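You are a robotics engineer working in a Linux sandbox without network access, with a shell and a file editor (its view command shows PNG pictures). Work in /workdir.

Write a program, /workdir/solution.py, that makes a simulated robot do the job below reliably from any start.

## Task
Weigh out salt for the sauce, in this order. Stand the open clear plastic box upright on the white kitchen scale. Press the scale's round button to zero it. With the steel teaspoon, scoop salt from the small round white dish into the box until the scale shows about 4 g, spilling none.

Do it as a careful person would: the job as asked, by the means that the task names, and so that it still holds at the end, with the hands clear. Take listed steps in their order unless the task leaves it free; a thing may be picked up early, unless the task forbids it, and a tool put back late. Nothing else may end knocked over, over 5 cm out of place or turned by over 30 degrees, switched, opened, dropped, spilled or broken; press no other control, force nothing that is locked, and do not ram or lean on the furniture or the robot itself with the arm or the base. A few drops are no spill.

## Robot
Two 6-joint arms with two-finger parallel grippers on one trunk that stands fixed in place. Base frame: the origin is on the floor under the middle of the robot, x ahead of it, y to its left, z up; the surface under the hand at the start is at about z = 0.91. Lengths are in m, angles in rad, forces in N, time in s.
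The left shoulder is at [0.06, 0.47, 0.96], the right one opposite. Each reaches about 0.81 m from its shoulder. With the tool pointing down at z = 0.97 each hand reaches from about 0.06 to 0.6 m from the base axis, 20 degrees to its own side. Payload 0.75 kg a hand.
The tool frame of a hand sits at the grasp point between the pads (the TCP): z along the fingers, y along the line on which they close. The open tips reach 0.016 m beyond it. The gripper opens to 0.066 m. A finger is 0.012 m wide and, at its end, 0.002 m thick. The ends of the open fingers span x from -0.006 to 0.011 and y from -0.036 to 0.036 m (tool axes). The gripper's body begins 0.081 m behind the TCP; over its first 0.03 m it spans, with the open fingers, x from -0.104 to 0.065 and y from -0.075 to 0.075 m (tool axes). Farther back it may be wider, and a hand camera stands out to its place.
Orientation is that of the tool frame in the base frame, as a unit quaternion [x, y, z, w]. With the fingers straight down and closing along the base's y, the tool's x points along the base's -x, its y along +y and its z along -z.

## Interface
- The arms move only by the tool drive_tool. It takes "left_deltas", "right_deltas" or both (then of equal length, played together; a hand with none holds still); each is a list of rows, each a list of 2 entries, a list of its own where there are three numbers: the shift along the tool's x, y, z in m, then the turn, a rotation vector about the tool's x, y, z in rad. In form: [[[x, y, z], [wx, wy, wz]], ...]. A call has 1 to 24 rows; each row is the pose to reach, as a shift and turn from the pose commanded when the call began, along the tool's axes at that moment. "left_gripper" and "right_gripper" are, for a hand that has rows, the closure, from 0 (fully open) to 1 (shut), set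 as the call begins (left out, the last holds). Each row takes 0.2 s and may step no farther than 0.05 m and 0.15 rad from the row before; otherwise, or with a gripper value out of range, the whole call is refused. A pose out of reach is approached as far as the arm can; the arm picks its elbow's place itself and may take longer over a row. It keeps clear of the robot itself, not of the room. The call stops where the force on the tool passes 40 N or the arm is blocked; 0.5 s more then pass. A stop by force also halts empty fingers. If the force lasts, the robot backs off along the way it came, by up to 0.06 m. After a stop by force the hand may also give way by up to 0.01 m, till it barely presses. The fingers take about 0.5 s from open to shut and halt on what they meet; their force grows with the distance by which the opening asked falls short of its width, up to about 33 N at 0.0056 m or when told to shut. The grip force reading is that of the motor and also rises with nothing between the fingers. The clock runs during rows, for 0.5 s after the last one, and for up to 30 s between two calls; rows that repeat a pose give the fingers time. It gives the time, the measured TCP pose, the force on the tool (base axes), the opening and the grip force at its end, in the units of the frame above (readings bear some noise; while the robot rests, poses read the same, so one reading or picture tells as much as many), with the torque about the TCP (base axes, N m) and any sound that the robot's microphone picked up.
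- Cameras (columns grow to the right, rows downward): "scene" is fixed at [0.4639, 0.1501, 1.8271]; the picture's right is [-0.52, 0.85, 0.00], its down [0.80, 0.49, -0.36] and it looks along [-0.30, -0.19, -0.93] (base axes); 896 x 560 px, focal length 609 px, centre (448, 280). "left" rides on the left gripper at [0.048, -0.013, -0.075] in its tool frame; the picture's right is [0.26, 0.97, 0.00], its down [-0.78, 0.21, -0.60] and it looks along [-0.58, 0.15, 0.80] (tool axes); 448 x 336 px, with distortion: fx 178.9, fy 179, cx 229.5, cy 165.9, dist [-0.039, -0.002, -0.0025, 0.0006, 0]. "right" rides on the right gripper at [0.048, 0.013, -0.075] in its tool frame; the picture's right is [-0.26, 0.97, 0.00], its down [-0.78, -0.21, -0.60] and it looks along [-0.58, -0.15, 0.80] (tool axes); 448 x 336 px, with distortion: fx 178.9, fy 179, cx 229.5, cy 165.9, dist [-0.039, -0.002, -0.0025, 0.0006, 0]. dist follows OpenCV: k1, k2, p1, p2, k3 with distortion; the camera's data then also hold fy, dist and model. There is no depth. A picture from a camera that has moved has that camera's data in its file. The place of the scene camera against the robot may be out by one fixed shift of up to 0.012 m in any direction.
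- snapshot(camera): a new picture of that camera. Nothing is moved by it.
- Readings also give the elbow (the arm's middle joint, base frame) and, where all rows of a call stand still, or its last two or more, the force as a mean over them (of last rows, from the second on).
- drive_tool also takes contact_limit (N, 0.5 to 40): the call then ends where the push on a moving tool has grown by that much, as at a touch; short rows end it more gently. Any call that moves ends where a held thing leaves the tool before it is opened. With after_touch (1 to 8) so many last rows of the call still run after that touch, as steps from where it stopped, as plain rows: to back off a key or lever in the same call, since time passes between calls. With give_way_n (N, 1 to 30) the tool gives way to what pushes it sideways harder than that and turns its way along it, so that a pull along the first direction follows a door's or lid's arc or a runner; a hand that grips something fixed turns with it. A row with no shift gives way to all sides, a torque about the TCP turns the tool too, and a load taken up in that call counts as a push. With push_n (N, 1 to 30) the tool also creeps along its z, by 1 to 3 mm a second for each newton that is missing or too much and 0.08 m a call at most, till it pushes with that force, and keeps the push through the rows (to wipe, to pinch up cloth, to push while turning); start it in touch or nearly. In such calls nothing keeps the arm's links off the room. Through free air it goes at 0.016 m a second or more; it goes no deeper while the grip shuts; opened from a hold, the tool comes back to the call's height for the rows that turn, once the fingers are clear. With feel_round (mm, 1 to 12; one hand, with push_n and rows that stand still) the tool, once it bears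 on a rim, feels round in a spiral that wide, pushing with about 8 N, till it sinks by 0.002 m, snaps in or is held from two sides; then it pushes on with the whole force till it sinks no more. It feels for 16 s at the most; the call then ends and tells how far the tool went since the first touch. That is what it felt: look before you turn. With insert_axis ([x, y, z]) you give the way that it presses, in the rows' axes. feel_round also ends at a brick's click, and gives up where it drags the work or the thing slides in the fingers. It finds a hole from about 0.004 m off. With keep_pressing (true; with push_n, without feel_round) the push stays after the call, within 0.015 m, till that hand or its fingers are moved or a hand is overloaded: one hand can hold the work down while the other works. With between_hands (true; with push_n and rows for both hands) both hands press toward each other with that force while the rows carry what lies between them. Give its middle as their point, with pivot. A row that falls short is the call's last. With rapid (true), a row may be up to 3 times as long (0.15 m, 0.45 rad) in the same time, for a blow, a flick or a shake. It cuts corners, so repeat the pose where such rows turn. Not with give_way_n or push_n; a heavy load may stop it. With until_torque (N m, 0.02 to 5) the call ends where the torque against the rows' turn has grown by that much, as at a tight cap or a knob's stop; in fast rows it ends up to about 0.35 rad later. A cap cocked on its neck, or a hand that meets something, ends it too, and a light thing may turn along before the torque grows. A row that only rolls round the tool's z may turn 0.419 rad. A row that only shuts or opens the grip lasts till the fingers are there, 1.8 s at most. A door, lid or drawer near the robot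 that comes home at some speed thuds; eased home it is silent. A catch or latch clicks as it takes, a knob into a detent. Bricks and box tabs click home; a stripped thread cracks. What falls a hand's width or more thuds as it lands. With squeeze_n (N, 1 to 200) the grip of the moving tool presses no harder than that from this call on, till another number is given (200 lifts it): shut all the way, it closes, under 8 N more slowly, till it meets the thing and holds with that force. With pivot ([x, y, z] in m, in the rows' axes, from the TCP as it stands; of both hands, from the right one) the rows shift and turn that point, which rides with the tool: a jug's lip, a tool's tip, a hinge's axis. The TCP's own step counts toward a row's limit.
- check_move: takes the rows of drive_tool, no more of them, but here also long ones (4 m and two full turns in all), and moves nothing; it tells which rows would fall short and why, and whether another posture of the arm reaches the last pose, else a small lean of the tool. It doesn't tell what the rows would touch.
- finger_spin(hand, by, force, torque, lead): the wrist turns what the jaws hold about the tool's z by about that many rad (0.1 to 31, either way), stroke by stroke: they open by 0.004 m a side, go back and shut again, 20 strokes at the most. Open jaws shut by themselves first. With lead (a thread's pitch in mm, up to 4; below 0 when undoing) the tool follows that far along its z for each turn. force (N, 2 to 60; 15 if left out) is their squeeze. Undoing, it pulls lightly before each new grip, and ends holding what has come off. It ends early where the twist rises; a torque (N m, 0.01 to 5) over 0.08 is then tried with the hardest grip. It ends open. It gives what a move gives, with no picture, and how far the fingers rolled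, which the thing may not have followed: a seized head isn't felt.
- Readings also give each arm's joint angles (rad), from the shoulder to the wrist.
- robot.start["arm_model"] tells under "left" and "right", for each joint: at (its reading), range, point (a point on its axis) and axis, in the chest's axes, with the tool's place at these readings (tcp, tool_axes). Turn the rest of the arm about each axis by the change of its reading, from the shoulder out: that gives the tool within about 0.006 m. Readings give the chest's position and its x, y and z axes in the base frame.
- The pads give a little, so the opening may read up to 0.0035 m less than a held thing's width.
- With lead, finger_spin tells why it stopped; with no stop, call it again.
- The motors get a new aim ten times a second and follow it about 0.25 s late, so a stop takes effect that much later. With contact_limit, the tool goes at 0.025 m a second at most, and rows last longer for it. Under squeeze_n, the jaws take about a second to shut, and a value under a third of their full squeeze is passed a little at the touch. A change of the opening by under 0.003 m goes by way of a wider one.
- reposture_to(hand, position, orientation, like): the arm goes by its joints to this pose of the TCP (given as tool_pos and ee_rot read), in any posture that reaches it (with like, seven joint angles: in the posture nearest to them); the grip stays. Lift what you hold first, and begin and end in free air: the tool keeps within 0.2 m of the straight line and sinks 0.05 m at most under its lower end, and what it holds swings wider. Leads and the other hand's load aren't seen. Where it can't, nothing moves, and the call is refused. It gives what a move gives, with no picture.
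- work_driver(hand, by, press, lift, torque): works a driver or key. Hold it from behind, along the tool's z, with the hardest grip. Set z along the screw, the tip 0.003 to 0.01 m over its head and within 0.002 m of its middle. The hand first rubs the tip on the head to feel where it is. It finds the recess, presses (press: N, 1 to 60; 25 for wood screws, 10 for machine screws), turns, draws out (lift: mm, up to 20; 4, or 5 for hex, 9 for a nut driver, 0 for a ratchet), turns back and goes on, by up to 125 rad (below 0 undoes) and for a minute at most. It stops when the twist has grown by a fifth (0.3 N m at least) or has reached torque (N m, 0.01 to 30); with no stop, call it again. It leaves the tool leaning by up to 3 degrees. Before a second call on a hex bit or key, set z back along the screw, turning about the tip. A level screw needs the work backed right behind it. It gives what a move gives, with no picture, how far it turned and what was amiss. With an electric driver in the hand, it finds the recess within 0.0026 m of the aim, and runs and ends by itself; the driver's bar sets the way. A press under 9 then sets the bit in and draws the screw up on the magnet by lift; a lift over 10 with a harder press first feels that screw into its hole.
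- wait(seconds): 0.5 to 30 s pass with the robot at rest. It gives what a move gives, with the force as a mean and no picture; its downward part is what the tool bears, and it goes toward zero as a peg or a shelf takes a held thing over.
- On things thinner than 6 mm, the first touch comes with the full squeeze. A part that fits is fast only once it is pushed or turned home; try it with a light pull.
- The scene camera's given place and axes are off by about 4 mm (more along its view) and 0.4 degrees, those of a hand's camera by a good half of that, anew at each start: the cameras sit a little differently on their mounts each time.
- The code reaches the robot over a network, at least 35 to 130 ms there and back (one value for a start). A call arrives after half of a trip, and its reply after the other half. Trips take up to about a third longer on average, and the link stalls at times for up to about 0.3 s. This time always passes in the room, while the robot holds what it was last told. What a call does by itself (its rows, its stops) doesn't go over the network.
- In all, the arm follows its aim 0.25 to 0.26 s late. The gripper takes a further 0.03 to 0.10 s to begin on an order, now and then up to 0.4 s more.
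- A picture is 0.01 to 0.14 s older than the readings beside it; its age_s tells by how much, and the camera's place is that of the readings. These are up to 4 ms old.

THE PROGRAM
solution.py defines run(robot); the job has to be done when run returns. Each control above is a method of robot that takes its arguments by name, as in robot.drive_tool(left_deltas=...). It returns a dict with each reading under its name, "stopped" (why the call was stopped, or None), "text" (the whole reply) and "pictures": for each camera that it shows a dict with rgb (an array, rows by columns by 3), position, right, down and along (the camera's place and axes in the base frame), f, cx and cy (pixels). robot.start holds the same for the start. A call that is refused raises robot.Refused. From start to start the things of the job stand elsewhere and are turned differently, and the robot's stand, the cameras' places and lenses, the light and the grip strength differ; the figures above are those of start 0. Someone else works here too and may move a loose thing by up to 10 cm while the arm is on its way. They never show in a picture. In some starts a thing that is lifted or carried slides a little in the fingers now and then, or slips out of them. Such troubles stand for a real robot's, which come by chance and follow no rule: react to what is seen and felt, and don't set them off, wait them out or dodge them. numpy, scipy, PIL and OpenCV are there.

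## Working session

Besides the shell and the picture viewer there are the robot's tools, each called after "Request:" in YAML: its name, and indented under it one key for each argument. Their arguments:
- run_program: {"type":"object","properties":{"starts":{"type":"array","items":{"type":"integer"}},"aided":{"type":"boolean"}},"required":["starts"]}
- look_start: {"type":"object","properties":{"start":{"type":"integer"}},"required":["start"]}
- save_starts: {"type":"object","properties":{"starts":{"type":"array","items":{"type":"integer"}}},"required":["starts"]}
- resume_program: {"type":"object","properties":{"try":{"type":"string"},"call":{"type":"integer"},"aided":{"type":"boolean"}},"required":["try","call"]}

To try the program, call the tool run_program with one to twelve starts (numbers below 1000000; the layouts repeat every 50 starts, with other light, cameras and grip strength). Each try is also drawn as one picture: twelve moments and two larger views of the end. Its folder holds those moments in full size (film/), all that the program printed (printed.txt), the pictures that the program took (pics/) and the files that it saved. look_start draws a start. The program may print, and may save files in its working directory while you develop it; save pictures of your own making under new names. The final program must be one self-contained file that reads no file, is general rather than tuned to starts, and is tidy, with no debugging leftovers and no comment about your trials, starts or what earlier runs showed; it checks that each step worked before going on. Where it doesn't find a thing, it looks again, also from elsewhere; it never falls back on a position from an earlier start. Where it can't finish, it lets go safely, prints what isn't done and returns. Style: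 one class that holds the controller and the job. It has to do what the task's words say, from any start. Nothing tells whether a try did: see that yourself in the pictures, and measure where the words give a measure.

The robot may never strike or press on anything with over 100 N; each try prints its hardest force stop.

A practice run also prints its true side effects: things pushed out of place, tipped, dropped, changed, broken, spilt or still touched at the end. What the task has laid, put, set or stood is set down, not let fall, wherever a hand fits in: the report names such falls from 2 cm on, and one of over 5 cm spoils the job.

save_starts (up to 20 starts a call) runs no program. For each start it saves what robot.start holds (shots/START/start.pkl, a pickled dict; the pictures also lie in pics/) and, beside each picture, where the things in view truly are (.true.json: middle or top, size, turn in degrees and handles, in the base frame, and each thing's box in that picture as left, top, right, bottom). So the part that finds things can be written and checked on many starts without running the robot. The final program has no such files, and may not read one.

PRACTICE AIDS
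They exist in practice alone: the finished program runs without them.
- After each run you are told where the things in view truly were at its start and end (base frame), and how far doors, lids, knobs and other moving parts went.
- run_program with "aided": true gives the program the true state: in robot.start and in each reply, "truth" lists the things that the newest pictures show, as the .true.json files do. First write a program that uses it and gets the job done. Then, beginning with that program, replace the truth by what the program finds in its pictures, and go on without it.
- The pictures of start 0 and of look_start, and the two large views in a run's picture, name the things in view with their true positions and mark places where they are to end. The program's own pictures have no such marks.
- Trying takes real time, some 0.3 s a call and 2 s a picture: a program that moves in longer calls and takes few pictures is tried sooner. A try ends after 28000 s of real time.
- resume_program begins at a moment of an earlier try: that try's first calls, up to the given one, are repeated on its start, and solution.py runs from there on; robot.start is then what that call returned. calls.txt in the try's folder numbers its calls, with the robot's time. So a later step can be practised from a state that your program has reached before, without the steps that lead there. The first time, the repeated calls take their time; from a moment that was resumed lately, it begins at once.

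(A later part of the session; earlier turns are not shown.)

```bash
cd /workdir; cat src/p5_ctl.py
```

```text
class SaltWeigher:
    """The controller of both arms and the job."""

    def __init__(self, robot):
        self.robot = robot
        self.reply = robot.start
        self.scene = None
        self.scene_errors = np.zeros(6)
        self.calibrated = False
        self.models = make_models()
        self.places = {}
        self.misses = {}
        self.bare = None
        self.spoon_home = None
        self.spoon_grip = None         # the left tool's pose in the held spoon's frame
        self.spoon_ready = False
        self.spoon_loaded = False
        self.zeroed = False
        self.shortfalls = []           # the grams that were missing before each spoonful
        self.arms = {hand: self.make_arm(hand) for hand in HANDS}

    # ---------------------------------------------------------------- arms

    def make_arm(self, hand):
        model = self.reply["arm_model"][hand]
        chest = np.array(self.reply["chest position"])
        read = self.read_pose(hand)
        return Record(
            at=np.array(model["at"])[JOINTS], range=np.array(model["range"])[JOINTS],
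            point=np.array(model["point"])[JOINTS] + chest, axis=unit(np.array(model["axis"])[JOINTS]),
            home=pose(nearest_rotation(np.transpose(model["tool_axes"])), model["tcp"] + chest),
            mount=inv(read) @ make_view(self.reply["pictures"][hand]).given,
            command=read, lag=FRICTION_LAG.copy(), errors=np.zeros(len(ARM_SPREAD)), matches=[], held=None)

    def read_pose(self, hand):
        turn = Rotation.from_quat(self.reply[hand + "_ee_rot"]).as_matrix()
        return pose(turn, self.reply[hand + "_tool_pos"])

    def joints(self, hand):
        joints = inverse(self.arms[hand], self.read_pose(hand))
        return np.array(self.reply[hand + "_joint angles"])[JOINTS] if joints is None else joints

    def tool(self, hand):
        return true_tool(self.arms[hand], self.joints(hand))

    def opening(self, hand):
        return self.reply[hand + "_finger_gap"]

    def send(self, hand, commands, opening=None, **options):
        """Play commanded poses, filling in rows where a step would be too long."""
        arm, rows, last = self.arms[hand], [], self.arms[hand].command
        for command in commands:
            distance, angle = gap_between(last, command)
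            parts = int(max(distance / 0.048, angle / 0.145)) + 1
            rows += [blend(last, command, (k + 1) / parts) for k in range(parts)]
            last = command
        if opening is not None:
            options[hand + "_gripper"] = float(np.clip(1 - opening / FULL_OPENING, 0, 1))
        for first in range(0, len(rows), 24):
            part = rows[first:first + 24]
            steps = [inv(arm.command) @ row for row in part]
            options[hand + "_deltas"] = [[s[:3, 3].tolist(), rotvec(s[:3, :3]).tolist()] for s in steps]
            self.reply = self.robot.drive_tool(**options)
            if self.reply["stopped"]:
                arm.command = self.read_pose(hand)
                raise RuntimeError(f"the {hand} arm was stopped: {self.reply['stopped']}")
            arm.command = part[-1]

    def follow_joints(self, hand, path, free=True, **options):
        """Go through joint readings, leading each joint by the lag that friction gives it."""
        arm = self.arms[hand]
        reached, way, commands = self.joints(hand), np.zeros(6), []
        for joints in path:
            moving = np.abs(joints - reached) > 0.002
            way = np.where(moving, np.sign(joints - reached), way)
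            reached = np.where(moving, joints, reached)
            lag = np.where(way > 0, arm.lag[0], np.where(way < 0, arm.lag[1], arm.lag.mean(0)))
            commands.append(forward(arm, joints - lag))
        self.send(hand, commands + [commands[-1], forward(arm, path[-1] - arm.lag.mean(0))], **options)
        if free:
            miss = np.clip(self.joints(hand) - path[-1], -0.01, 0.01)
            arm.lag += 0.5 * miss * [way > 0, way < 0]
            arm.lag[1] = np.maximum(arm.lag[1], arm.lag[0])

    def solve(self, hand, frames):
        path = [joints_for(self.arms[hand], frame, margin=-0.05) for frame in frames]
        if any(joints is None for joints in path):
            raise RuntimeError(f"a pose is out of the {hand} arm's reach")
        return path

    def follow(self, hand, frames, **options):
        self.follow_joints(hand, self.solve(hand, frames), **options)

    def glide(self, hand, *goals, speed=0.1, spin=0.4, **options):
        """Move the tool along straight lines, easing in and out of each."""
        frames, start = [], self.tool(hand)
        for goal in goals:
            frames += [blend(start, goal, share) for share in eased(*gap_between(start, goal), speed, spin)]
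            start = goal
        self.follow(hand, frames, **options)

    def settle(self, hand, goal, tolerance=0.0012, tries=3):
        for _ in range(tries):
            distance, angle = gap_between(self.tool(hand), goal)
            if distance < tolerance and angle < 0.012:
                return
            self.follow(hand, [goal])

    def travel(self, hand, goal, height=SAFE_HEIGHT, **options):
        """Go up, across in joint space so that the wrist unwinds, and down to the goal."""
        ends = self.solve(hand, [self.raised(hand, frame, height) for frame in (self.tool(hand), goal)])
        across = [self.raised(hand, true_tool(self.arms[hand], joints), height - 0.01)
                  for joints in joint_steps(*ends)]
        stops = [self.joints(hand), ends[0]] + self.solve(hand, across + [goal])
        path = [joints for pair in zip(stops, stops[1:]) for joints in joint_steps(*pair, longest=0.13)]
        self.follow_joints(hand, path, **options)

    def carried(self, hand):
        """Points of the hand and of what it holds, in the tool's frame."""
        held = self.arms[hand].held
        load = [apply(inv(held.frame), held.points)] if held else []
        return np.vstack([HAND_BODY, finger_points(self.opening(hand))] + load)

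    def raised(self, hand, frame, height):
        """The pose lifted above the height and clear of the things, drawn in as far as reach demands."""
        arm, points = self.arms[hand], apply(frame, self.carried(hand))
        inward = unit((arm.point[1] - frame[:3, 3]) * [1, 1, 0])
        for back in np.arange(0, 0.16, 0.01):
            shift = inward * back + EZ * max(0.0, height - points[:, 2].min())
            while self.clearance(points + shift) < TRAVEL_ROOM:
                shift += EZ * 0.003
            joints = joints_for(arm, moved(frame, shift), margin=0.0)
            if joints is not None and joints[2] > BENT_ELBOW:
                return moved(frame, shift)
        raise RuntimeError(f"the {hand} arm finds no way over the things")

    def rise(self, hand, by, **options):
        """Lift the tool straight up, as far toward that height as it reaches."""
        for share in (1.0, 0.7, 0.4):
            goal = moved(self.tool(hand), EZ * by * share)
            if joints_for(self.arms[hand], goal, margin=-0.04) is not None:
                return self.glide(hand, goal, speed=0.06, **options)

    def grip(self, hand, opening, rows=4, **options):
        self.send(hand, [self.arms[hand].command] * rows, opening=opening, **options)

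    # ------------------------------------------------------------- looking

    def look(self, camera):
        """A new picture with the camera's true pose."""
        view = make_view(self.robot.snapshot(camera=camera)["pictures"][camera])
        view.camera = camera
        if camera == "scene":
            view.frame = view.given @ small_pose(self.scene_errors)
        else:
            arm = self.arms[camera]
            view.joints = inverse(arm, view.given @ inv(arm.mount))
            view.frame = true_camera(arm, view.joints)
            hide_own_fingers(view, true_tool(arm, view.joints), self.opening(camera))
        for hand in HANDS:
            if hand != camera:
                hide_spheres(view, arm_spheres(self.arms[hand], self.joints(hand), self.opening(hand)))
        if camera != "scene":
            self.locate(view)
        return view

    def viewpoints(self, hand, target, distance):
        """Tool poses from which the hand's camera has the target in free sight, best first."""
        arm, found = self.arms[hand], []
        outward = np.arctan2(*(target - arm.point[1])[[1, 0]])
        sight = unit([-0.3, -5 * arm.mount[1, 3], 1.0])
        for turn in np.arange(-2.5, 2.6, 0.5):
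            for lean in (-0.2, 0.0, 0.2, 0.4, 0.6):
                axes = tool_down(outward + turn, lean)
                frame = pose(axes, target - axes @ (sight * distance + arm.mount[:3, 3]))
                if (apply(frame, self.carried(hand))[:, 2].min() > SAFE_HEIGHT - 0.01
                        and joints_for(arm, frame, margin=0.2) is not None):
                    found.append((abs(lean - 0.12) + 0.1 * abs(turn), frame))
        return [frame for _, frame in sorted(found, key=lambda pair: pair[0])]

    def locate(self, view):
        """Refine a hand picture's pose on the counter's texture and keep the matches."""
        arm = self.arms[view.camera]
        if self.calibrated:
            stages = [(4, np.repeat([0.001, 0.003], 3))]
        else:
            stages = [(search, np.repeat([0.02, 0.1], 3)) for search in (40, 8, 3)]
        for search, spread in stages:
            found = match_counter(view, self.scene, search)
            if found is None:
                view.frame = true_camera(arm, view.joints)
                return False
            view.frame = fit_camera(view, *found, spread)
        chosen = np.linspace(0, len(found[0]) - 1, min(50, len(found[0]))).astype(int)
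        rays = lens_rays(self.scene, project(self.scene, found[1][chosen]))
        lens = Record(lens=view.lens, dist=view.dist)
        arm.matches.append(Record(lens=lens, joints=view.joints, pixels=found[0][chosen], rays=rays))
        if self.calibrated:
            del arm.matches[KEPT_FIRST:-KEPT_LAST]
            self.calibrate([view.camera])
        return True

    def calibrate(self, hands):
        """Fit the arms' errors to the kept matches, and at first the scene camera's too."""
        arms = [self.arms[hand] for hand in hands]
        spread = np.concatenate([ARM_SPREAD] * len(arms) + [SCENE_SPREAD] * (not self.calibrated))
        guess = np.concatenate([arm.errors for arm in arms] + [self.scene_errors] * (not self.calibrated))

        def unpack(scaled):
            *errors, rest = np.split(scaled * spread, len(ARM_SPREAD) * np.arange(1, len(arms) + 1))
            return errors, rest if len(rest) else self.scene_errors

        def misfit(scaled):
            errors, scene_errors = unpack(scaled)
            scene = self.scene.given @ small_pose(scene_errors)
            parts = [scaled]
            for arm, error in zip(arms, errors):
                for match in arm.matches:
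                    pixels = project(match.lens, on_plane(scene, match.rays, COUNTER),
                                     true_camera(arm, match.joints, error))
                    parts.append((pixels - match.pixels).ravel() / 1.2)
            return np.concatenate(parts)

        fitted = least_squares(misfit, guess / spread, loss="soft_l1", f_scale=1.5,
                               max_nfev=3 if self.calibrated else 30).x
        errors, self.scene_errors = unpack(fitted)
        for arm, error in zip(arms, errors):
            arm.errors = error
        self.scene.frame = self.scene.given @ small_pose(self.scene_errors)

    def park(self, hand):
        shoulder = self.arms[hand].point[1]
        goal = pose(tool_down(0.0), [shoulder[0] + 0.2, shoulder[1] * 1.08, 1.17])
        if gap_between(self.tool(hand), goal)[0] > 0.03:
            self.travel(hand, goal)

    def survey(self):
        """Look the counter over with all cameras and calibrate the arms on the way."""
        for hand in HANDS:
            self.park(hand)
        self.scene = self.look("scene")
        views = []
        for hand in HANDS:
            arm = self.arms[hand]
            side = np.sign(arm.point[1, 1])
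            for x, y, z, yaw, lean, roll in SURVEY_POSES:
                self.travel(hand, pose(tool_down(side * yaw, lean, side * roll), [x, side * y, z]))
                views.append(self.look(hand))
            self.park(hand)
        if any(len(arm.matches) < 3 for arm in self.arms.values()):
            raise RuntimeError("the hand cameras don't recognise the counter")
        self.calibrate(HANDS)
        self.calibrated = True
        for view in views:
            view.frame = true_camera(self.arms[view.camera], view.joints)
        views.append(self.scene)
        self.bare = bare_counter(views)
        for name in SHAPES:
            self.search(name, views)
        return True

    def fits(self, name, views, around, reach, swing=np.pi, count=4):
        if name != "box":
            return ranked_fits(self.models[name], views, around, reach, swing, count)
        model = self.models["seated box" if around[2, 3] > COUNTER + 0.01 else "box"]
        return ranked_fits(model, views, around, reach, swing, count, self.places.get("scale"))

    def fit(self, *arguments):
        return self.fits(*arguments)[0]

    def search(self, name, views):
        """The places where a thing may be, best first, which is noted; the box may stand on the pan."""
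        fits, places = self.fits(name, views, WORK_MIDDLE, WORK_REACH, np.pi, 12), []
        if name == "box" and "scale" in self.places:
            fits += self.fits(name, views, self.places["scale"] @ pose(position=PAN), 0.07)
        for fit in sorted(fits, key=lambda fit: -fit.lead):
            if fit.lead > -0.2 and all(gap_between(fit.frame, place)[0] > 0.03 for place in places):
                places.append(fit.frame)
        if places:
            self.places[name] = places[0]
        return places[:3]

    def look_at(self, hand, target):
        """Two near pictures of a point, from different sides."""
        frames = self.viewpoints(hand, target, 0.21) or self.viewpoints(hand, target, 0.28)
        views = []
        if frames:
            for frame in (frames[0], max(frames[:10], key=lambda other: gap_between(other, frames[0])[1])):
                self.travel(hand, frame, **({} if self.arms[hand].held else {"opening": FULL_OPENING}))
                views.append(self.look(hand))
        return views

    def look_round(self):
        """Pictures of the whole work area from both hands' cameras."""
        views = []
        for hand in HANDS:
            self.park(OTHER[hand])
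            side = np.sign(self.arms[hand].point[1, 1])
            for x, y in ((0.33, 0.26), (0.36, 0.08), (0.52, 0.08), (0.52, 0.26)):
                views += self.look_at(hand, np.array([x, side * y, COUNTER + 0.03]))
            self.park(hand)
        return views

    def find(self, name, hand):
        """Fix a thing's place from near; where it isn't seen there, search wider and look again."""
        self.park(OTHER[hand])
        places, views = [self.places[name]] if name in self.places else [], []
        for attempt in range(4):
            if attempt:
                self.park(hand)
                places = self.search(name, views + [self.look("scene")] if attempt % 2 else self.look_round())
            for place in places:
                near = self.look_at(hand, apply(place, EZ * self.models[name].height))
                for chosen in (near + [self.look("scene")], near) if near else ():
                    fit = self.fit(name, chosen, place, 0.016, 0.2)
                    if fit.lead > -0.03 * attempt:
                        self.places[name] = fit.frame
                        return
                views += near
        raise LookupError(f"the {name} isn't to be seen")

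    def unmoved(self, name, *cameras):
        """False if new pictures miss the thing at its place or show it elsewhere.

        A miss doesn't count if, after the last one, a near look found the thing just there.
        """
        views, place = [self.look(camera) for camera in cameras], self.places[name]
        here, best = self.fit(name, views, place, 0.002, 0.0, 1), self.fit(name, views, place, 0.1)
        if best.lead > 0 and best.score > here.score + 0.05:
            if gap_between(best.frame, place)[0] < (0.009 if name == "box" else 0.006):
                return True
        elif here.seen < 0.25 or here.score > self.models[name].least - 0.08:
            return True
        missed, self.misses[name] = self.misses.get(name, place), place
        return missed is not place and gap_between(missed, place)[0] < 0.004

    def display_poses(self):
        """Poses of the right hand that show the display and leave the box to the left hand."""
        scale = self.places["scale"]
        frames = [scale @ pose(tool_down(yaw, lean), place) for yaw, lean, *place in DISPLAY_POSES]
        return [frame for frame in frames if joints_for(self.arms["right"], frame, margin=0.0) is not None]

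    def read_display(self):
        """The grams on the display, read by the right hand's camera, or None if they can't be made out."""
        def away(frame):
            return gap_between(self.tool("right"), frame)[0] > 0.015

        for frame in sorted(self.display_poses(), key=away):
            if away(frame):
                self.travel("right", frame, opening=FULL_OPENING)
            view = self.look("right")
            grams = read_grams(view, self.fit("scale", [view], self.places["scale"], 0.012, 0.07, 1).frame)
            if grams is not None:
                return grams
        return None

    def grams(self):
        grams = self.read_display()
        if grams is None:
            self.find("scale", "right")
            raise RuntimeError("the display can't be read")
        return grams
```

```bash
cd /workdir; cat src/p6_plan.py
```

```text
    # ------------------------------------------------------------ planning

    def clearance(self, points, ignore=(), hollow=()):
        """The least distance from the points to the things on the counter."""
        least = 1.0
        held = [arm.held.name for arm in self.arms.values() if arm.held]
        for name, frame in self.places.items():
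            if name not in ignore and name not in held:
                shape, local = SHAPES[name], apply(inv(frame), points)
                side = outline_distance(local, shape)
                if name in hollow:
                    side = np.maximum(side, -side - shape.wall)
                least = min(least, np.maximum(side, local[:, 2] - shape.height).min())
        return least

    def room(self, hand, frames, opening, handled=()):
        """How comfortable the worst of these tool poses is: 1 at best, below 0 if it can't be taken."""
        room, fingers = 1.0, finger_points(opening)
        for frame in frames:
            joints = joints_for(self.arms[hand], frame)
            if joints is None:
                return -1.0
            body = apply(frame, HAND_BODY)
            clear = min(self.clearance(body), body[:, 2].min() - COUNTER,
                        self.clearance(apply(frame, fingers), ignore=handled))
            room = min(room, (joint_room(self.arms[hand], joints) - 0.05) / 0.3, (clear - 0.003) / 0.012)
            if room < 0:
                break
        return room

    def grasp_room(self, hand, place, grasp):
        frame = place @ grasp.frame
        return self.room(hand, [frame, moved(frame, EZ * 0.05)], grasp.opening, [grasp.name])

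    def outward(self, place):
        """The heading from the left shoulder to a place."""
        return np.arctan2(*(place[:3, 3] - self.arms["left"].point[1])[[1, 0]])

    @staticmethod
    def box_grasps():
        """Pinches on the box's walls, each with its cost."""
        shape, points = SHAPES["box"], box_points()
        spots = [([along, shape.half_y - 0.007], 0.0, abs(along) * 60) for along in (0, -0.025, 0.025)]
        spots.append(([shape.half_x - 0.007, 0.0], -np.pi / 2, 1.2))
        leans = {0.0: 0.0, 0.25: 0.075, -0.25: 0.075, 0.5: 0.15, 0.7: 1.4}
        for half_turn, (spot, wall, cost), facing, lean in product((0.0, np.pi), spots, (0.0, np.pi), leans):
            axes = rot(EZ * wall) @ rot(-EX * 0.11) @ tool_down(facing, lean)
            frame = pose(rot(EZ * half_turn)) @ pose(axes, [*spot, shape.height - 0.034] - axes @ FINGER_END)
            yield Record(name="box", frame=frame, opening=BOX_OPENING, points=points), cost + leans[lean]

    def plan_seat(self, grasp, start):
        """The box's best pose on the pan for this grasp, coming from the start, and its worth."""
        plans, arm = [], self.arms["right"]
        for turn in (np.pi / 2, -np.pi / 2):
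            seat = self.places["scale"] @ pose(rot(EZ * turn), PAN)
            first, last = (joints_for(arm, lifted_box(place) @ grasp.frame) for place in (start, seat))
            swing = abs(wrap(heading(seat) - heading(start)))
            if last is not None:
                unwinds = first is None or abs(last[5] - first[5]) > swing + 1.6
                room = min(1.0, (joint_room(arm, last) - 0.05) / 0.3)
                plans.append((room - 0.15 * swing - 2 * unwinds, seat))
        return max(plans, key=lambda plan: plan[0], default=(None, None))

    def plan_box(self):
        """The best grasp on the box that also sets it on the pan."""
        plans = []
        for grasp, cost in self.box_grasps():
            room = self.grasp_room("right", self.places["box"], grasp)
            worth = self.plan_seat(grasp, self.places["box"])[0] if room > 0 else None
            if worth is not None:
                plans.append((worth + room - cost, grasp))
        return best_of(plans, "no grasp on the box reaches the scale")[0]

    def plan_press(self):
        """The right tool's pose with shut fingers on the button, as upright as its reach allows."""
        plans = []
        for lean in (0.1, 0.3, 0.5):
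            frame = self.places["scale"] @ fingers_at(tool_down(0.5, lean), BUTTON, 0.0)
            room = self.room("right", [frame, moved(frame, EZ * 0.03)], 0.0, ["scale"])
            if room > 0:
                plans.append((min(room, AMPLE_ROOM) - 0.5 * lean, frame))
        return best_of(plans, "the button is out of reach")[0]

    def spoon_room(self, poses, grip):
        return self.room("left", [spoon @ grip for spoon in poses], 0.007, ["spoon"])

    def plan_scoop(self, grip):
        """The dish's frame turned along the best stroke, and the steepest pitch that the arm reaches."""
        plans, dish = [], self.places["dish"]
        for aside, steepest in product((0.45, 0.3, 0.65, 0.9), (40, 36, 32, 29)):
            frame = pose(rot(EZ * (self.outward(dish) - aside)), dish[:3, 3])
            poses = stroke_poses(frame, 0.015, steepest)[::3] + [tipped(frame, 0.015, CARRY_HEIGHT, 0)]
            room = self.spoon_room(poses, grip)
            if room > 0:
                plans.append((min(room, 0.6) + 0.03 * steepest - 0.1 * aside, frame, steepest))
        return best_of(plans, "the spoon doesn't reach into the dish")

    def tipping_plans(self, name, grip):
        """Series of the spoon's poses that empty it into the dish or the box, each with its worth."""
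        plans, vessel, points, (x, lows, sides) = [], self.places[name], spoon_points(), TIPPING[name]
        ways = [(0.01 * pitch - 8 * low - 0.1 * abs(aside - 0.4), aside, pitch, low, side)
                for aside, pitch, low, side in product((0.65, 0.45, 0.3, 0.15, 0.0, -0.15),
                                                       (32, 25, 18, 12, 6), lows, sides)]
        for worth, aside, pitch, low, side in sorted(ways, key=lambda way: -way[0]):
            if any(plan[0] >= worth + 2 * AMPLE_ROOM for plan in plans):
                break
            frame = pose(rot(EZ * (self.outward(vessel) - aside)), vessel[:3, 3])
            poses = tipping_poses(frame, x, SHAPES[name].height, low, pitch, side)
            steel = np.vstack([apply(spoon, points) for spoon in poses])
            leeway = self.clearance(steel, ["spoon"], [name]) / 0.012 - 0.25
            room = self.spoon_room(poses[::3], grip) if leeway > 0 else 0
            if room > 0:
                plans.append((worth + min(room, AMPLE_ROOM) + min(leeway, AMPLE_ROOM), poses))
        return plans

    def plan_tipping(self, name, grip):
        return best_of(self.tipping_plans(name, grip), f"the spoon can't be emptied into the {name}")[0]

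    def dosing_worth(self, grip):
        """How well the spoon scoops and pours with this grip; 0 unless it serves both dish and box."""
        try:
            self.plan_tipping("dish", grip)
            steepest = self.plan_scoop(grip)[1]
        except RuntimeError:
            return 0
        return max((0.05 * steepest + worth for worth, _ in self.tipping_plans("box", grip)), default=0)

    def dosing_grasps(self):
        """Leaning grasps with which the spoon reaches into both the dish and the box, with their worth."""
        worths = {lean: self.dosing_worth(spoon_grasp(np.radians(lean)).frame) for lean in (45, 49, 53, 40)}
        return [(worth - 0.02 * abs(lean - 45) - 20 * (0.03 - opening),
                 spoon_grasp(np.radians(lean), opening=opening))
                for lean, worth in worths.items() if worth for opening in (0.03, 0.02)]

    @staticmethod
    def turning_grasps():
        """Steep pinches on the spoon, for laying it elsewhere, each with its cost."""
        for along, facing, lean, roll, opening in product(
                (HANDLE_PINCH, -0.012, 0.008), (0.0, np.pi), (0.0, 0.3, 0.6, 0.85),
                (0.0, 0.1, -0.1, 0.2, -0.2, 0.4, -0.4), (0.03, 0.018)):
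            if opening / 2 * abs(roll) + 0.003 < np.interp(along, HANDLE[:, 0], HANDLE[:, 2]):
                cost = 0.3 * lean + 5 * abs(roll) + 25 * (along - HANDLE_PINCH) + 15 * (0.03 - opening)
                yield spoon_grasp(lean, along, facing, roll, opening), cost

    def plan_turn(self, place, goals):
        """Of the goals, each with its worth, the best to which one grasp moves the spoon, and that grasp."""
        starts = [(self.grasp_room("left", place, grasp), cost, grasp)
                  for grasp, cost in self.turning_grasps()]
        starts = sorted((start for start in starts if start[0] > 0), key=lambda start: start[1] - start[0])
        plans = []
        for (worth, goal), (room, cost, grasp) in product(goals, starts[:200 // len(goals)]):
            room = min(room, self.grasp_room("left", goal, grasp))
            if room > 0:
                plans.append((worth + room - cost, goal, grasp))
        return best_of(plans, "no grasp moves the spoon to where it is needed")

    def bare_round(self, points):
        """How far the bare counter reaches round these points, at the least."""
        cells = np.round((points[:, :2] - WORK_MIDDLE[:2, 3] + WORK_REACH) / MAP_STEP).astype(int)
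        return self.bare[tuple(np.clip(cells, 0, np.array(self.bare.shape) - 1).T)].min()

    def end_is_free(self, place):
        """Whether the end of the spoon's handle lies on the bare counter."""
        return self.bare_round(apply(place, HANDLE[:3])) > 0.004

    def resting_places(self, grasp, near):
        """Bare places for the spoon that the grasp reaches, with their worth, best first."""
        places = []
        for x, y, aside in product(np.arange(0.28, 0.6, 0.03), np.arange(0.08, 0.36, 0.03),
                                   (-0.6, 0.6, -1.0, 1.0)):
            place = pose(position=[x, y, COUNTER])
            place[:3, :3] = rot(EZ * (self.outward(place) + aside))
            points = apply(place, grasp.points)
            margin = min(self.bare_round(points), self.clearance(points, ["spoon"]))
            room = min(margin / 0.025, self.grasp_room("left", place, grasp)) if margin > 0.008 else -1
            if room > 0:
                distance, angle = gap_between(place, near)
                places.append((room - 2 * distance - 0.1 * angle, place))
        return sorted(places, key=lambda pair: -pair[0])[:10]

    def stopover(self, place, grasp):
        """A resting place for this grasp that another grasp links with the given place, and that other."""
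        return self.plan_turn(place, self.resting_places(grasp, place))

    def resting_place(self, grasp, near):
        return best_of(self.resting_places(grasp, near), "there is no place for the spoon")[0]
```

```bash
cd /workdir; cat src/p7_job.py
```

```text
    # ------------------------------------------------------------ handling

    def take(self, hand, grasp):
        """Grasp a thing and lift it a little."""
        name, arm = grasp.name, self.arms[hand]
        frame = self.places[name] @ grasp.frame
        over = 0.048 if name == "box" else 0.025
        approach = self.raised(hand, frame, COUNTER + SHAPES[name].height + 0.04)
        self.travel(hand, approach, opening=grasp.opening)
        self.glide(hand, moved(frame, EZ * over))
        self.settle(hand, moved(frame, EZ * over))
        if not self.unmoved(name, hand, "scene"):
            raise RuntimeError(f"the {name} was moved")
        if name == "spoon":
            if self.spoon_home is None:
                self.spoon_home = self.places[name]
            self.press_flat(grasp)
        self.glide(hand, moved(frame, EZ * 0.004), speed=0.04)
        self.settle(hand, moved(frame, EZ * 0.004))
        self.glide(hand, moved(frame, -EZ * 0.002), speed=0.02, free=False)
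        self.grip(hand, 0.0, rows=6)
        arm.held = grasp
        self.check_hold(hand)
        if name == "spoon":
            grasp.width, grasp.end, self.spoon_grip = self.opening(hand), self.handle_end(), grasp.frame
        self.rise(hand, 0.05)
        self.check_hold(hand)

    def press_flat(self, grasp):
        """Press on the handle's end with shut fingers: a spoon that lies tilted would twist in the pinch."""
        place = self.places["spoon"]
        for x, _, height in HANDLE[2:5] if self.end_is_free(place) else ():
            top = place @ fingers_at(grasp.frame[:3, :3], [x, 0.0, height], 0.0)
            if self.room("left", [top, moved(top, EZ * 0.02)], 0.0, ["spoon"]) > 0:
                self.glide("left", moved(top, EZ * 0.018), moved(top, EZ * 0.005), speed=0.04, opening=0.0)
                self.settle("left", moved(top, EZ * 0.005))
                self.glide("left", moved(top, -EZ * 0.004), speed=0.02, free=False)
                self.glide("left", moved(top, EZ * 0.012), speed=0.02)
                self.glide("left", moved(place @ grasp.frame, EZ * 0.018), speed=0.03, opening=grasp.opening)
                return

    def check_hold(self, hand):
        arm = self.arms[hand]
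        if not EMPTY_GAP < self.opening(hand) < 0.012:
            name, arm.held = arm.held.name, None
            raise RuntimeError(f"the {name} isn't between the fingers")

    def handle_end(self):
        """How far along the held spoon the hand's own dark reflection in the handle seems to end."""
        view, step = self.look("left"), 0.0003
        spoon = self.tool("left") @ inv(self.arms["left"].held.frame)
        rgb, _ = sample(view, grid(spoon @ pose(position=[-0.065, 0.0, 0.002]), 0.024, 0.007, step))
        grey = smooth(np.log(rgb.min(2) + 8), 1.5)
        darkest = (-12, 8 + grey[-12, 8:-8].argmin())
        for level in grey[darkest] + np.arange(0.68, 0.2, -0.03):
            _, patches = cv2.connectedComponents(np.uint8(grey < level), connectivity=4)
            rows, columns = np.nonzero(patches == patches[darkest])
            if step * np.ptp(columns) < 2 * HANDLE[:, 1].max():
                break
        return step * rows.min()

    def check_spoon(self):
        """Note how the spoon has dipped and slid since the fingers shut; too much calls for a new grasp."""
        self.check_hold("left")
        grasp, gap = self.arms["left"].held, self.opening("left")
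        slide = (gap - grasp.width) / HANDLE_TAPER if abs(gap - grasp.width) > 0.00015 else 0.0
        dip = (self.handle_end() - grasp.end - 0.0008 - slide) / HANDLE_LEVER
        if dip < 0 and not grasp.used:      # only salt can raise the bowl: the first look fell short
            grasp.end, dip = grasp.end + dip * HANDLE_LEVER, 0.0
        pinch = apply(grasp.frame, FINGER_END)
        if gap > EDGEWISE_GAP and abs(dip) < 0.4:
            self.spoon_grip = pose(rot(-EY * dip), pinch - EX * slide) @ moved(grasp.frame, -pinch)
        if gap < EDGEWISE_GAP or abs(dip) > 0.26 or abs(slide) > 0.015:
            self.spoon_ready = False
            raise RuntimeError("the spoon has shifted in the fingers")

    def set_down(self, hand, place):
        """Lower the held thing onto a place, let go and draw back."""
        arm = self.arms[hand]
        grasp, frame = arm.held, place @ arm.held.frame
        self.glide(hand, moved(frame, EZ * 0.015), speed=0.06)
        self.settle(hand, moved(frame, EZ * 0.015), tolerance=0.002)
        self.glide(hand, frame, speed=0.02, free=False)
        if self.tool(hand)[2, 3] > frame[2, 3] + 0.002:
            self.follow(hand, [moved(frame, -EZ * 0.002)], free=False)
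        self.grip(hand, grasp.opening)
        arm.held, self.places[grasp.name] = None, place
        self.rise(hand, 0.06)

    def lay_spoon(self, place):
        """Carry the held spoon low to a place and set it down, unless the box has strayed."""
        if not self.unmoved("box", "scene"):
            self.keep_trying(self.move_box)
            raise RuntimeError("the box was moved")
        frame = place @ self.arms["left"].held.frame
        self.travel("left", moved(frame, EZ * 0.04), height=LOW_HEIGHT)
        self.check_hold("left")
        self.set_down("left", place)

    def keep_trying(self, step, rounds=6):
        """Run a step until it reports success.

        A RuntimeError is a setback, after which the step begins anew; a LookupError gives it up.
        """
        trouble = "it didn't work"
        for _ in range(rounds):
            try:
                if step():
                    return
            except (RuntimeError, self.robot.Refused) as setback:
                trouble = str(setback)
                print("Trying again:", trouble)
                with suppress(RuntimeError):
                    self.get_clear()
        raise LookupError(trouble)

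    def get_clear(self):
        """Note what the hands have lost, and lift them off whatever they are close to."""
        for hand, arm in self.arms.items():
            if self.opening(hand) < EMPTY_GAP:
                arm.held = None
            if not arm.held and self.opening(hand) < 0.015:
                self.grip(hand, 0.02)
            lowest = apply(self.tool(hand), self.carried(hand))[:, 2].min()
            if lowest < COUNTER + (0.03 if arm.held and arm.held.name == "box" else 0.07):
                self.rise(hand, 0.03 if arm.held else 0.06)

    # ------------------------------------------------------------- the job

    def box_on_pan(self):
        offset = apply(inv(self.places["scale"]), self.places["box"][:3, 3]) - PAN
        turn = heading(self.places["box"]) - heading(self.places["scale"])
        return abs(offset[2]) < 0.005 and norm(offset) < 0.016 and abs(np.cos(turn)) < 0.25

    def move_box(self):
        """Stand the box on the pan, anew if it weighs wrong; True once it is seen and weighed there."""
        arm = self.arms["right"]
        self.find("scale", "left" if arm.held else "right")
        if not arm.held:
            self.find("box", "right")
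            if self.box_on_pan() and self.plausible(self.grams()):
                return True
            self.take("right", self.plan_box())
        box = self.tool("right") @ inv(arm.held.frame)
        worth, seat = self.plan_seat(arm.held, box)
        if seat is None:
            self.clear_hands()
            raise RuntimeError("this grasp doesn't reach the scale")
        start, above = (lifted_box(place) @ arm.held.frame for place in (box, seat))
        if worth > -1:
            self.glide("right", start, above, speed=0.08, spin=0.5)
        else:
            self.travel("right", above, height=COUNTER + BOX_LIFT)
        self.check_hold("right")
        if not self.unmoved("scale", "right", "scene"):
            raise RuntimeError("the scale was moved")
        self.set_down("right", seat)
        self.find("box", "right")
        return self.box_on_pan() and self.grams() >= (-1 if self.zeroed else LEAST_BOX_GRAMS)

    def plausible(self, grams):
        """Whether the box may weigh this now; after being brushed, it can weigh wrong till stood anew."""
        return -1 <= grams <= TARGET_GRAMS + 1 if self.zeroed else grams >= LEAST_BOX_GRAMS

    def box_is_seated(self):
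        """Whether the box is seen where it was stood and, once the scale is zeroed, weighs on it."""
        return self.unmoved("box", "scene") and (not self.zeroed or self.plausible(self.read_display() or 0))

    def keep_box_seated(self):
        if not self.box_is_seated():
            self.keep_trying(self.move_box)
        return True

    def press_button(self):
        """Press the round button; True once the display shows zero."""
        self.keep_box_seated()
        frame = self.plan_press()
        self.travel("right", moved(frame, EZ * 0.03), height=COUNTER + 0.05, opening=0.0)
        self.settle("right", moved(frame, EZ * 0.03))
        if not self.unmoved("scale", "right", "scene"):
            self.find("scale", "right")
            raise RuntimeError("the scale was moved")
        self.glide("right", moved(frame, EZ * 0.005), speed=0.04)
        self.settle("right", moved(frame, EZ * 0.005))
        for depth in (0.002, 0.004, 0.006, 0.008):
            self.glide("right", moved(frame, -EZ * depth), speed=0.02, free=False)
            if "click" in self.reply["text"]:
                break
        self.rise("right", 0.04)
        self.robot.wait(seconds=1.0)
        self.zeroed = self.grams() == 0
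        return self.zeroed

    def fetch_spoon(self):
        """Take the spoon with a leaning grasp; where it lies badly for that, lay it elsewhere first."""
        held = self.arms["left"].held
        if held:
            self.lay_spoon(self.resting_place(held, self.places["spoon"]))
        self.find("spoon", "left")
        grasps = self.dosing_grasps()
        if not grasps:
            raise LookupError("no grasp lets the spoon reach both the dish and the box")
        place = self.places["spoon"]
        rooms = [(self.grasp_room("left", place, grasp), worth, grasp) for worth, grasp in grasps]
        direct = [(min(room, 0.5) + worth, grasp) for room, worth, grasp in rooms if room > 0.1]
        if direct:
            grasp, = best_of(direct, "")
            goal = None if self.end_is_free(place) else self.resting_place(grasp, place)
        else:
            goal, grasp = self.stopover(place, *best_of(grasps, ""))
        self.take("left", grasp)
        if goal is not None:
            self.lay_spoon(goal)
        return goal is None

    def wield(self, *spoons, **options):
        """Glide so that the held spoon passes through these poses."""
        self.glide("left", *(spoon @ self.spoon_grip for spoon in spoons), **options)

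    def hover(self, spoon):
        """Level the spoon and carry it gently to a pose above the rims."""
        stops = []
        for place in (self.tool("left") @ inv(self.spoon_grip), spoon):
            below = pose(rot(EZ * heading(place)), [*apply(place, SPOON_TIP)[:2], COUNTER])
            stops.append(tipped(below, 0.0, CARRY_HEIGHT, 0))
        self.wield(*stops, spoon, speed=0.06, spin=0.3)

    def scoop(self, depth):
        """Fill the spoon and shake off, over the dish, what might fall on the way."""
        dish, _ = self.plan_scoop(self.spoon_grip)
        self.travel("left", tipped(dish, 0.005, 0.09, 15) @ self.spoon_grip, height=LOW_HEIGHT)
        self.check_spoon()
        self.wield(tipped(dish, 0.003, 0.062, 28), speed=0.06)
        if not self.unmoved("dish", "left", "right", "scene"):
            self.find("dish", "left")
            raise RuntimeError("the dish was moved")
        self.check_spoon()
        dish, steepest = self.plan_scoop(self.spoon_grip)
        path = [spoon @ self.spoon_grip for spoon in stroke_poses(dish, depth, steepest)]
        self.glide("left", path[0], speed=0.04)
        self.settle("left", path[0])
        self.spoon_loaded = self.arms["left"].held.used = True
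        self.follow("left", path[1:], free=False)
        self.check_spoon()
        self.wield(*(tipped(dish, 0.016, 0.058, pitch, roll)
                     for pitch, roll in ((-3, 0), (0, 12), (0, -12), (8, 0), (0, 0))), speed=0.03, spin=0.5)
        self.check_spoon()

    def pour(self):
        """Tip the spoon into the box bit by bit, till it is empty or the display shows enough."""
        self.hover(self.plan_tipping("box", self.spoon_grip)[0])
        if not self.box_is_seated():
            self.put_salt_back()
            self.keep_trying(self.move_box)
            raise RuntimeError("the box was moved")
        self.check_spoon()
        poses = self.plan_tipping("box", self.spoon_grip)
        for count, spoon in enumerate(poses):
            self.wield(spoon, speed=0.03, spin=0.25)
            if count >= 3 and self.read_display() not in range(-1, TARGET_GRAMS):
                break
        self.spoon_loaded = count < len(poses) - 1
        self.wield(*poses[min(count, 3)::-1], speed=0.03, spin=0.3)

    def put_salt_back(self):
        """Empty into the dish what is left on the spoon."""
        held = self.arms["left"].held
        if held and self.spoon_loaded:
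            if not self.dosing_worth(self.spoon_grip):
                self.spoon_ready, self.spoon_grip = False, blend(self.spoon_grip, held.frame, 0.5)
            poses = self.plan_tipping("dish", self.spoon_grip)
            self.hover(poses[0])
            if not self.unmoved("dish", "left", "scene"):
                self.search("dish", [self.look("scene")])
                raise RuntimeError("the dish was moved")
            off_the_heap = [moved(spoon, EZ * 0.01) for spoon in (poses[-1], poses[3])]
            self.wield(*poses[1:4], poses[-1], *off_the_heap, poses[0], speed=0.03, spin=0.3)
        self.spoon_loaded = False

    def add_salt(self):
        """Bring one spoonful, the smaller the less is missing; True once the display shows enough."""
        self.put_salt_back()
        self.keep_box_seated()
        missing = TARGET_GRAMS - self.grams()
        if missing <= 0:
            return True
        if self.arms["left"].held and self.spoon_ready and self.dosing_worth(self.spoon_grip):
            depth = SCOOP_DEPTHS[min(missing, len(SCOOP_DEPTHS)) - 1] + 0.001 * self.shortfalls.count(missing)
            self.scoop(min(depth, 0.018))
            self.pour()
            self.shortfalls.append(missing)
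        else:
            self.spoon_ready = False
            self.find("dish", "left")
            self.keep_trying(self.fetch_spoon, 8)
            self.spoon_ready = True
        return False

    def return_spoon(self):
        """Lay the spoon where it was taken from; True once it is seen there."""
        home, held = self.spoon_home, self.arms["left"].held
        self.put_salt_back()
        self.park("right")
        if held:
            direct = self.grasp_room("left", home, held) > 0
            self.lay_spoon(home if direct else self.stopover(home, held)[0])
        self.find("spoon", "left")
        distance, angle = gap_between(self.places["spoon"], home)
        if distance < 0.025 and angle < 0.26:
            return True
        try:
            goal, grasp = self.plan_turn(self.places["spoon"], [(0.0, home)])
        except RuntimeError:
            stopover, _ = self.stopover(home, spoon_grasp(np.pi / 4))
            goal, grasp = self.plan_turn(self.places["spoon"], [(0.0, stopover)])
        self.take("left", grasp)
        self.lay_spoon(goal)
        return False

    def clear_hands(self):
        """Set down whatever is still held, where it was taken from, and draw both hands back."""
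        for hand, arm in self.arms.items():
            if arm.held:
                place = self.places[arm.held.name]
                self.travel(hand, moved(place @ arm.held.frame, EZ * 0.04), height=COUNTER + 0.05)
                self.set_down(hand, place)
            self.park(hand)
        return True

    def confirm(self):
        """True once the display shows the weight asked for and the hands have left the box on the pan."""
        self.keep_box_seated()
        grams = self.grams()
        self.clear_hands()
        if abs(grams - TARGET_GRAMS) > 1:
            raise LookupError(f"it shows {grams} g")
        print(f"The scale shows {grams} g.")
        return self.unmoved("box", "scene")

    def attempt(self, steps):
        """Do the steps in their order, and say which are left undone."""
        for number, (_, step, rounds) in enumerate(steps):
            try:
                self.keep_trying(step, rounds)
            except Exception as trouble:    # whatever it is, the hands are still to be cleared
                print(f"Not done ({trouble}):", ", ".join(name for name, _, _ in steps[number:]))
                return

    def run(self):
        self.attempt([("finding the things", self.survey, 2),
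                      ("standing the box on the scale", self.move_box, 6),
                      ("zeroing the scale", self.press_button, 5),
                      ("weighing out the salt", self.add_salt, 24)])
        if self.spoon_home is not None:
            self.attempt([("laying the spoon back", self.return_spoon, 8)])
        self.attempt([("clearing the hands", self.clear_hands, 3)])
        if self.zeroed:
            self.attempt([("leaving the right weight on the scale", self.confirm, 3)])


def run(robot):
    SaltWeigher(robot).run()
```

```bash
cd /workdir; cat tools/wrapper.py; cat tools/t18.py | head -40; ls runs/028_start87 | head -40; grep -n SETBACK runs/028_start87/notes.txt | head; tail -60 runs/028_start87/notes.txt | cut -c1-260
```

```text
import sys; sys.path.insert(0,'/workdir/tools')
from dev import *
def run(robot):
    j=Job(robot)
    try: j.run()
    finally: j.save()
import sys; sys.path.insert(0,'/workdir/tools')
from dev import *
from plans import desc
def ck(path):
    n0,_,d=pickle.load(open(path,'rb')); j=SaltWeigher.__new__(SaltWeigher); j.__dict__.update(d); j.models=make_models(); return j
if __name__=='__main__':
    j=ck('runs/016_start16/ck_126_fetch_spoon.pkl'); P=j.places['spoon']; print(P[:3,3],np.degrees(heading(P)),j.arms['left'].range,j.arms['left'].point[1])
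    S=sorted([(j.grasp_room('left',P,g),c,g) for g,c in j.turning_grasps()],key=lambda s:s[1]-s[0]); S=[s for s in S if s[0]>0]; print(len(S))
    G=best_of(j.dosing_grasps(),'')[0]; R=j.resting_places(G,P)
    for w,p in R: print('%.2f'%w,p[:2,3],'%.0f'%np.degrees(heading(p)))
    for k,(r,c,g) in enumerate(S):
        rooms=[j.grasp_room('left',p,g) for w,p in R]
        if k<12 or max(rooms)>0 and k<70: print(k,'%.2f %.2f'%(r,c),desc(g),'facing %.0f'%np.degrees(heading(g.frame)),np.round(joints_for(j.arms['left'],P@g.frame),2),'%.1f'%max(rooms))
calls.txt
ck_118_add_salt.pkl
ck_167_add_salt.pkl
ck_187_add_salt.pkl
ck_187_return_spoon.pkl
ck_33_move_box.pkl
ck_72_press_button.pkl
ck_85_add_salt.pkl
ck_94_fetch_spoon.pkl
film
film.png
log.pkl
notes.txt
pics
printed.txt
solution.py
125: 187   353s SETBACK n() |     ~~~~~~~~~~~~~~~~^^ |   File "/workdir/tools/dev.py", line 61, in check_spoon |     try: super().check_spoon() |          ~~~~~~~~~~~~~~~~~~~^^ |   File "/workdir/tools/job.py", line 1298, in check_spoon |     raise RuntimeError("the spoon has shifted in the fingers") | RuntimeError: the spoon has shifted in the fingers
128: 187   353s SETBACK s/job.py", line 763, in follow |     self.follow_joints(hand, self.solve(hand, frames), **options) |                              ~~~~~~~~~~^^^^^^^^^^^^^^ |   File "/workdir/tools/job.py", line 759, in solve |     raise RuntimeError(f"a pose is out of the {hand} arm's reach") | RuntimeError: a pose is out of the left arm's reach
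131: 187   353s SETBACK s/job.py", line 763, in follow |     self.follow_joints(hand, self.solve(hand, frames), **options) |                              ~~~~~~~~~~^^^^^^^^^^^^^^ |   File "/workdir/tools/job.py", line 759, in solve |     raise RuntimeError(f"a pose is out of the {hand} arm's reach") | RuntimeError: a pose is out of the left arm's reach
134: 187   353s SETBACK s/job.py", line 763, in follow |     self.follow_joints(hand, self.solve(hand, frames), **options) |                              ~~~~~~~~~~^^^^^^^^^^^^^^ |   File "/workdir/tools/job.py", line 759, in solve |     raise RuntimeError(f"a pose is out of the {hand} arm's reach") | RuntimeError: a pose is out of the left arm's reach
137: 187   353s SETBACK s/job.py", line 763, in follow |     self.follow_joints(hand, self.solve(hand, frames), **options) |                              ~~~~~~~~~~^^^^^^^^^^^^^^ |   File "/workdir/tools/job.py", line 759, in solve |     raise RuntimeError(f"a pose is out of the {hand} arm's reach") | RuntimeError: a pose is out of the left arm's reach
140: 187   353s SETBACK s/job.py", line 763, in follow |     self.follow_joints(hand, self.solve(hand, frames), **options) |                              ~~~~~~~~~~^^^^^^^^^^^^^^ |   File "/workdir/tools/job.py", line 759, in solve |     raise RuntimeError(f"a pose is out of the {hand} arm's reach") | RuntimeError: a pose is out of the left arm's reach
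143: 187   353s SETBACK s/job.py", line 763, in follow |     self.follow_joints(hand, self.solve(hand, frames), **options) |                              ~~~~~~~~~~^^^^^^^^^^^^^^ |   File "/workdir/tools/job.py", line 759, in solve |     raise RuntimeError(f"a pose is out of the {hand} arm's reach") | RuntimeError: a pose is out of the left arm's reach
146: 187   353s SETBACK s/job.py", line 763, in follow |     self.follow_joints(hand, self.solve(hand, frames), **options) |                              ~~~~~~~~~~^^^^^^^^^^^^^^ |   File "/workdir/tools/job.py", line 759, in solve |     raise RuntimeError(f"a pose is out of the {hand} arm's reach") | RuntimeError: a pose is out of the left arm's reach
149: 187   353s SETBACK s/job.py", line 763, in follow |     self.follow_joints(hand, self.solve(hand, frames), **options) |                              ~~~~~~~~~~^^^^^^^^^^^^^^ |   File "/workdir/tools/job.py", line 759, in solve |     raise RuntimeError(f"a pose is out of the {hand} arm's reach") | RuntimeError: a pose is out of the left arm's reach
152: 187   353s SETBACK s/job.py", line 763, in follow |     self.follow_joints(hand, self.solve(hand, frames), **options) |                              ~~~~~~~~~~^^^^^^^^^^^^^^ |   File "/workdir/tools/job.py", line 759, in solve |     raise RuntimeError(f"a pose is out of the {hand} arm's reach") | RuntimeError: a pose is out of the left arm's reach
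 187   353s add_salt view 79
 187   353s put_salt_back view 79
 187   353s SETBACK s/job.py", line 763, in follow |     self.follow_joints(hand, self.solve(hand, frames), **options) |                              ~~~~~~~~~~^^^^^^^^^^^^^^ |   File "/workdir/tools/job.py", line 759, in solve |     raise RuntimeError(f"a pos
 187   353s add_salt view 79
 187   353s put_salt_back view 79
 187   353s SETBACK s/job.py", line 763, in follow |     self.follow_joints(hand, self.solve(hand, frames), **options) |                              ~~~~~~~~~~^^^^^^^^^^^^^^ |   File "/workdir/tools/job.py", line 759, in solve |     raise RuntimeError(f"a pos
 187   353s add_salt view 79
 187   353s put_salt_back view 79
 187   353s SETBACK s/job.py", line 763, in follow |     self.follow_joints(hand, self.solve(hand, frames), **options) |                              ~~~~~~~~~~^^^^^^^^^^^^^^ |   File "/workdir/tools/job.py", line 759, in solve |     raise RuntimeError(f"a pos
 187   353s add_salt view 79
 187   353s put_salt_back view 79
 187   353s SETBACK s/job.py", line 763, in follow |     self.follow_joints(hand, self.solve(hand, frames), **options) |                              ~~~~~~~~~~^^^^^^^^^^^^^^ |   File "/workdir/tools/job.py", line 759, in solve |     raise RuntimeError(f"a pos
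 187   353s add_salt view 79
 187   353s put_salt_back view 79
 187   353s SETBACK s/job.py", line 763, in follow |     self.follow_joints(hand, self.solve(hand, frames), **options) |                              ~~~~~~~~~~^^^^^^^^^^^^^^ |   File "/workdir/tools/job.py", line 759, in solve |     raise RuntimeError(f"a pos
 187   353s add_salt view 79
 187   353s put_salt_back view 79
 187   353s SETBACK s/job.py", line 763, in follow |     self.follow_joints(hand, self.solve(hand, frames), **options) |                              ~~~~~~~~~~^^^^^^^^^^^^^^ |   File "/workdir/tools/job.py", line 759, in solve |     raise RuntimeError(f"a pos
 187   353s add_salt view 79
 187   353s put_salt_back view 79
 187   353s SETBACK s/job.py", line 763, in follow |     self.follow_joints(hand, self.solve(hand, frames), **options) |                              ~~~~~~~~~~^^^^^^^^^^^^^^ |   File "/workdir/tools/job.py", line 759, in solve |     raise RuntimeError(f"a pos
 187   353s GAVE UP Traceback (most recent call last): |   File "/workdir/tools/dev.py", line 70, in keep_trying |     try: return super().keep_trying(*a) |                 ~~~~~~~~~~~~~~~~~~~^^^^ |   File "/workdir/tools/job.py", line 1338, in keep_trying |  
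 187   353s return_spoon view 79
 187   353s put_salt_back view 79
 187   353s SETBACK s/job.py", line 763, in follow |     self.follow_joints(hand, self.solve(hand, frames), **options) |                              ~~~~~~~~~~^^^^^^^^^^^^^^ |   File "/workdir/tools/job.py", line 759, in solve |     raise RuntimeError(f"a pos
 187   353s return_spoon view 79
 187   353s put_salt_back view 79
 187   353s SETBACK s/job.py", line 763, in follow |     self.follow_joints(hand, self.solve(hand, frames), **options) |                              ~~~~~~~~~~^^^^^^^^^^^^^^ |   File "/workdir/tools/job.py", line 759, in solve |     raise RuntimeError(f"a pos
 187   353s return_spoon view 79
 187   353s put_salt_back view 79
 187   353s SETBACK s/job.py", line 763, in follow |     self.follow_joints(hand, self.solve(hand, frames), **options) |                              ~~~~~~~~~~^^^^^^^^^^^^^^ |   File "/workdir/tools/job.py", line 759, in solve |     raise RuntimeError(f"a pos
 187   353s return_spoon view 79
 187   353s put_salt_back view 79
 187   353s SETBACK s/job.py", line 763, in follow |     self.follow_joints(hand, self.solve(hand, frames), **options) |                              ~~~~~~~~~~^^^^^^^^^^^^^^ |   File "/workdir/tools/job.py", line 759, in solve |     raise RuntimeError(f"a pos
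 187   353s return_spoon view 79
 187   353s put_salt_back view 79
 187   353s SETBACK s/job.py", line 763, in follow |     self.follow_joints(hand, self.solve(hand, frames), **options) |                              ~~~~~~~~~~^^^^^^^^^^^^^^ |   File "/workdir/tools/job.py", line 759, in solve |     raise RuntimeError(f"a pos
 187   353s return_spoon view 79
 187   353s put_salt_back view 79
 187   353s SETBACK s/job.py", line 763, in follow |     self.follow_joints(hand, self.solve(hand, frames), **options) |                              ~~~~~~~~~~^^^^^^^^^^^^^^ |   File "/workdir/tools/job.py", line 759, in solve |     raise RuntimeError(f"a pos
 187   353s return_spoon view 79
 187   353s put_salt_back view 79
 187   353s SETBACK s/job.py", line 763, in follow |     self.follow_joints(hand, self.solve(hand, frames), **options) |                              ~~~~~~~~~~^^^^^^^^^^^^^^ |   File "/workdir/tools/job.py", line 759, in solve |     raise RuntimeError(f"a pos
 187   353s return_spoon view 79
 187   353s put_salt_back view 79
 187   353s SETBACK s/job.py", line 763, in follow |     self.follow_joints(hand, self.solve(hand, frames), **options) |                              ~~~~~~~~~~^^^^^^^^^^^^^^ |   File "/workdir/tools/job.py", line 759, in solve |     raise RuntimeError(f"a pos
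 187   353s GAVE UP Traceback (most recent call last): |   File "/workdir/tools/dev.py", line 70, in keep_trying |     try: return super().keep_trying(*a) |                 ~~~~~~~~~~~~~~~~~~~^^^^ |   File "/workdir/tools/job.py", line 1338, in keep_trying |  
 187   353s clear_hands view 79
 188   369s set_down left view 79
 197   388s     fit box 0.002 score 0.67 seen 0.66 [ 0.5671 -0.0843  0.928 ] 90 ([0.569, -0.083, 0.958], -90.0, 0)
 197   388s     fit box 0.1 score 0.61 seen 0.95 [ 0.4813 -0.0127  0.928 ] 42 ([0.569, -0.083, 0.958], -90.0, 0)
 197   388s   unmoved box True view 80
 199   394s     fit scale 0.012 score 0.80 seen 0.76 [ 0.5473 -0.0818  0.91  ] -0 ([0.55, -0.08, 0.919], -90.0, 0)
 199   394s   grams 3
 200   394s     fit scale 0.012 score 0.80 seen 0.76 [ 0.5472 -0.0819  0.91  ] -0 ([0.55, -0.08, 0.919], -90.0, 0)
 200   394s   grams 3
 200   394s clear_hands view 82
 202   400s     fit box 0.002 score 0.66 seen 0.68 [ 0.5671 -0.0837  0.928 ] 90 ([0.569, -0.083, 0.958], -90.0, 0)
 202   400s     fit box 0.1 score 0.57 seen 0.97 [0.4869 0.0127 0.928 ] 164 ([0.569, -0.083, 0.958], -90.0, 0)
 202   400s   unmoved box True view 83
```

```bash
cd /workdir; cat tmp/trace.py; cat tools/bumps.py; python3 tools/bumps.py 028 2>&1 | tail -40
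```

```text
import sys; sys.path.insert(0,'/workdir/tools')
from dev import *
d=pickle.load(open(f'runs/{sys.argv[1]}/log.pkl','rb')); h=sys.argv[2]
for n,name,k,r in d['log']:
    if any(a<=n<=b for a,b in eval(sys.argv[3])):
        T={t['name']:t for t in r.get('truth') or []}; t=T.get('teaspoon' if h=='left' else 'food box')
        print(n,name[:5],r.get(h+'_tool_pos'),r.get(h+'_ft_force'),r.get(h+'_finger_gap'),np.round(r.get(h+'_joint angles',[0]*7),2)[JOINTS] if name!='snapshot' else '',(r.get('stopped') or '')[:34],r.get('sound') or '',t and (t['centre'],t.get('yaw'),t.get('tilt')))
import sys,glob,re; sys.path.insert(0,'/workdir/tools')
from dev import *
for pat in sys.argv[1:]:
  for run in sorted(glob.glob('runs/'+pat+'*')):
    try: d=pickle.load(open(run+'/log.pkl','rb'))
    except Exception as e: continue
    log=d['log']; del d
    marks=[(int(l[0]),' '.join(l[2:4])) for l in (l.split() for l in open(run+'/notes.txt')) if len(l)>2 and l[0].isdigit() and l[-2]=='view' and l[2]!='unmoved']
    last={}; out=[]; held=False
    for n,name,k,r in log:
        gap=r.get('right_finger_gap')
        was=held
        if gap is not None: held=0.001<gap<0.012
        for t in r.get('truth') or []:
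            if t['name'] in('food box','salt dish','kitchen scale'):
                c=np.array(t['centre']); p=last.get(t['name']); last[t['name']]=c
                if p is not None and norm(c-p)>0.0015 and not(t['name']=='food box' and (held or was)):
                    m=[m for a,m in marks if a<n][-1]
                    out.append('%d %s %.0f (%s)'%(n,t['name'].split()[1],norm(c-p)*1000,m.replace(' view','')))
    print(run[5:],' | '.join(out))
028_start137 
028_start187 45 box 62 (take right) | 46 box 4 (take right)
028_start237 45 box 50 (take right)
028_start37 
028_start403 
028_start417 
028_start418 
028_start431 44 box 99 (take right)
028_start445 
028_start87 
```

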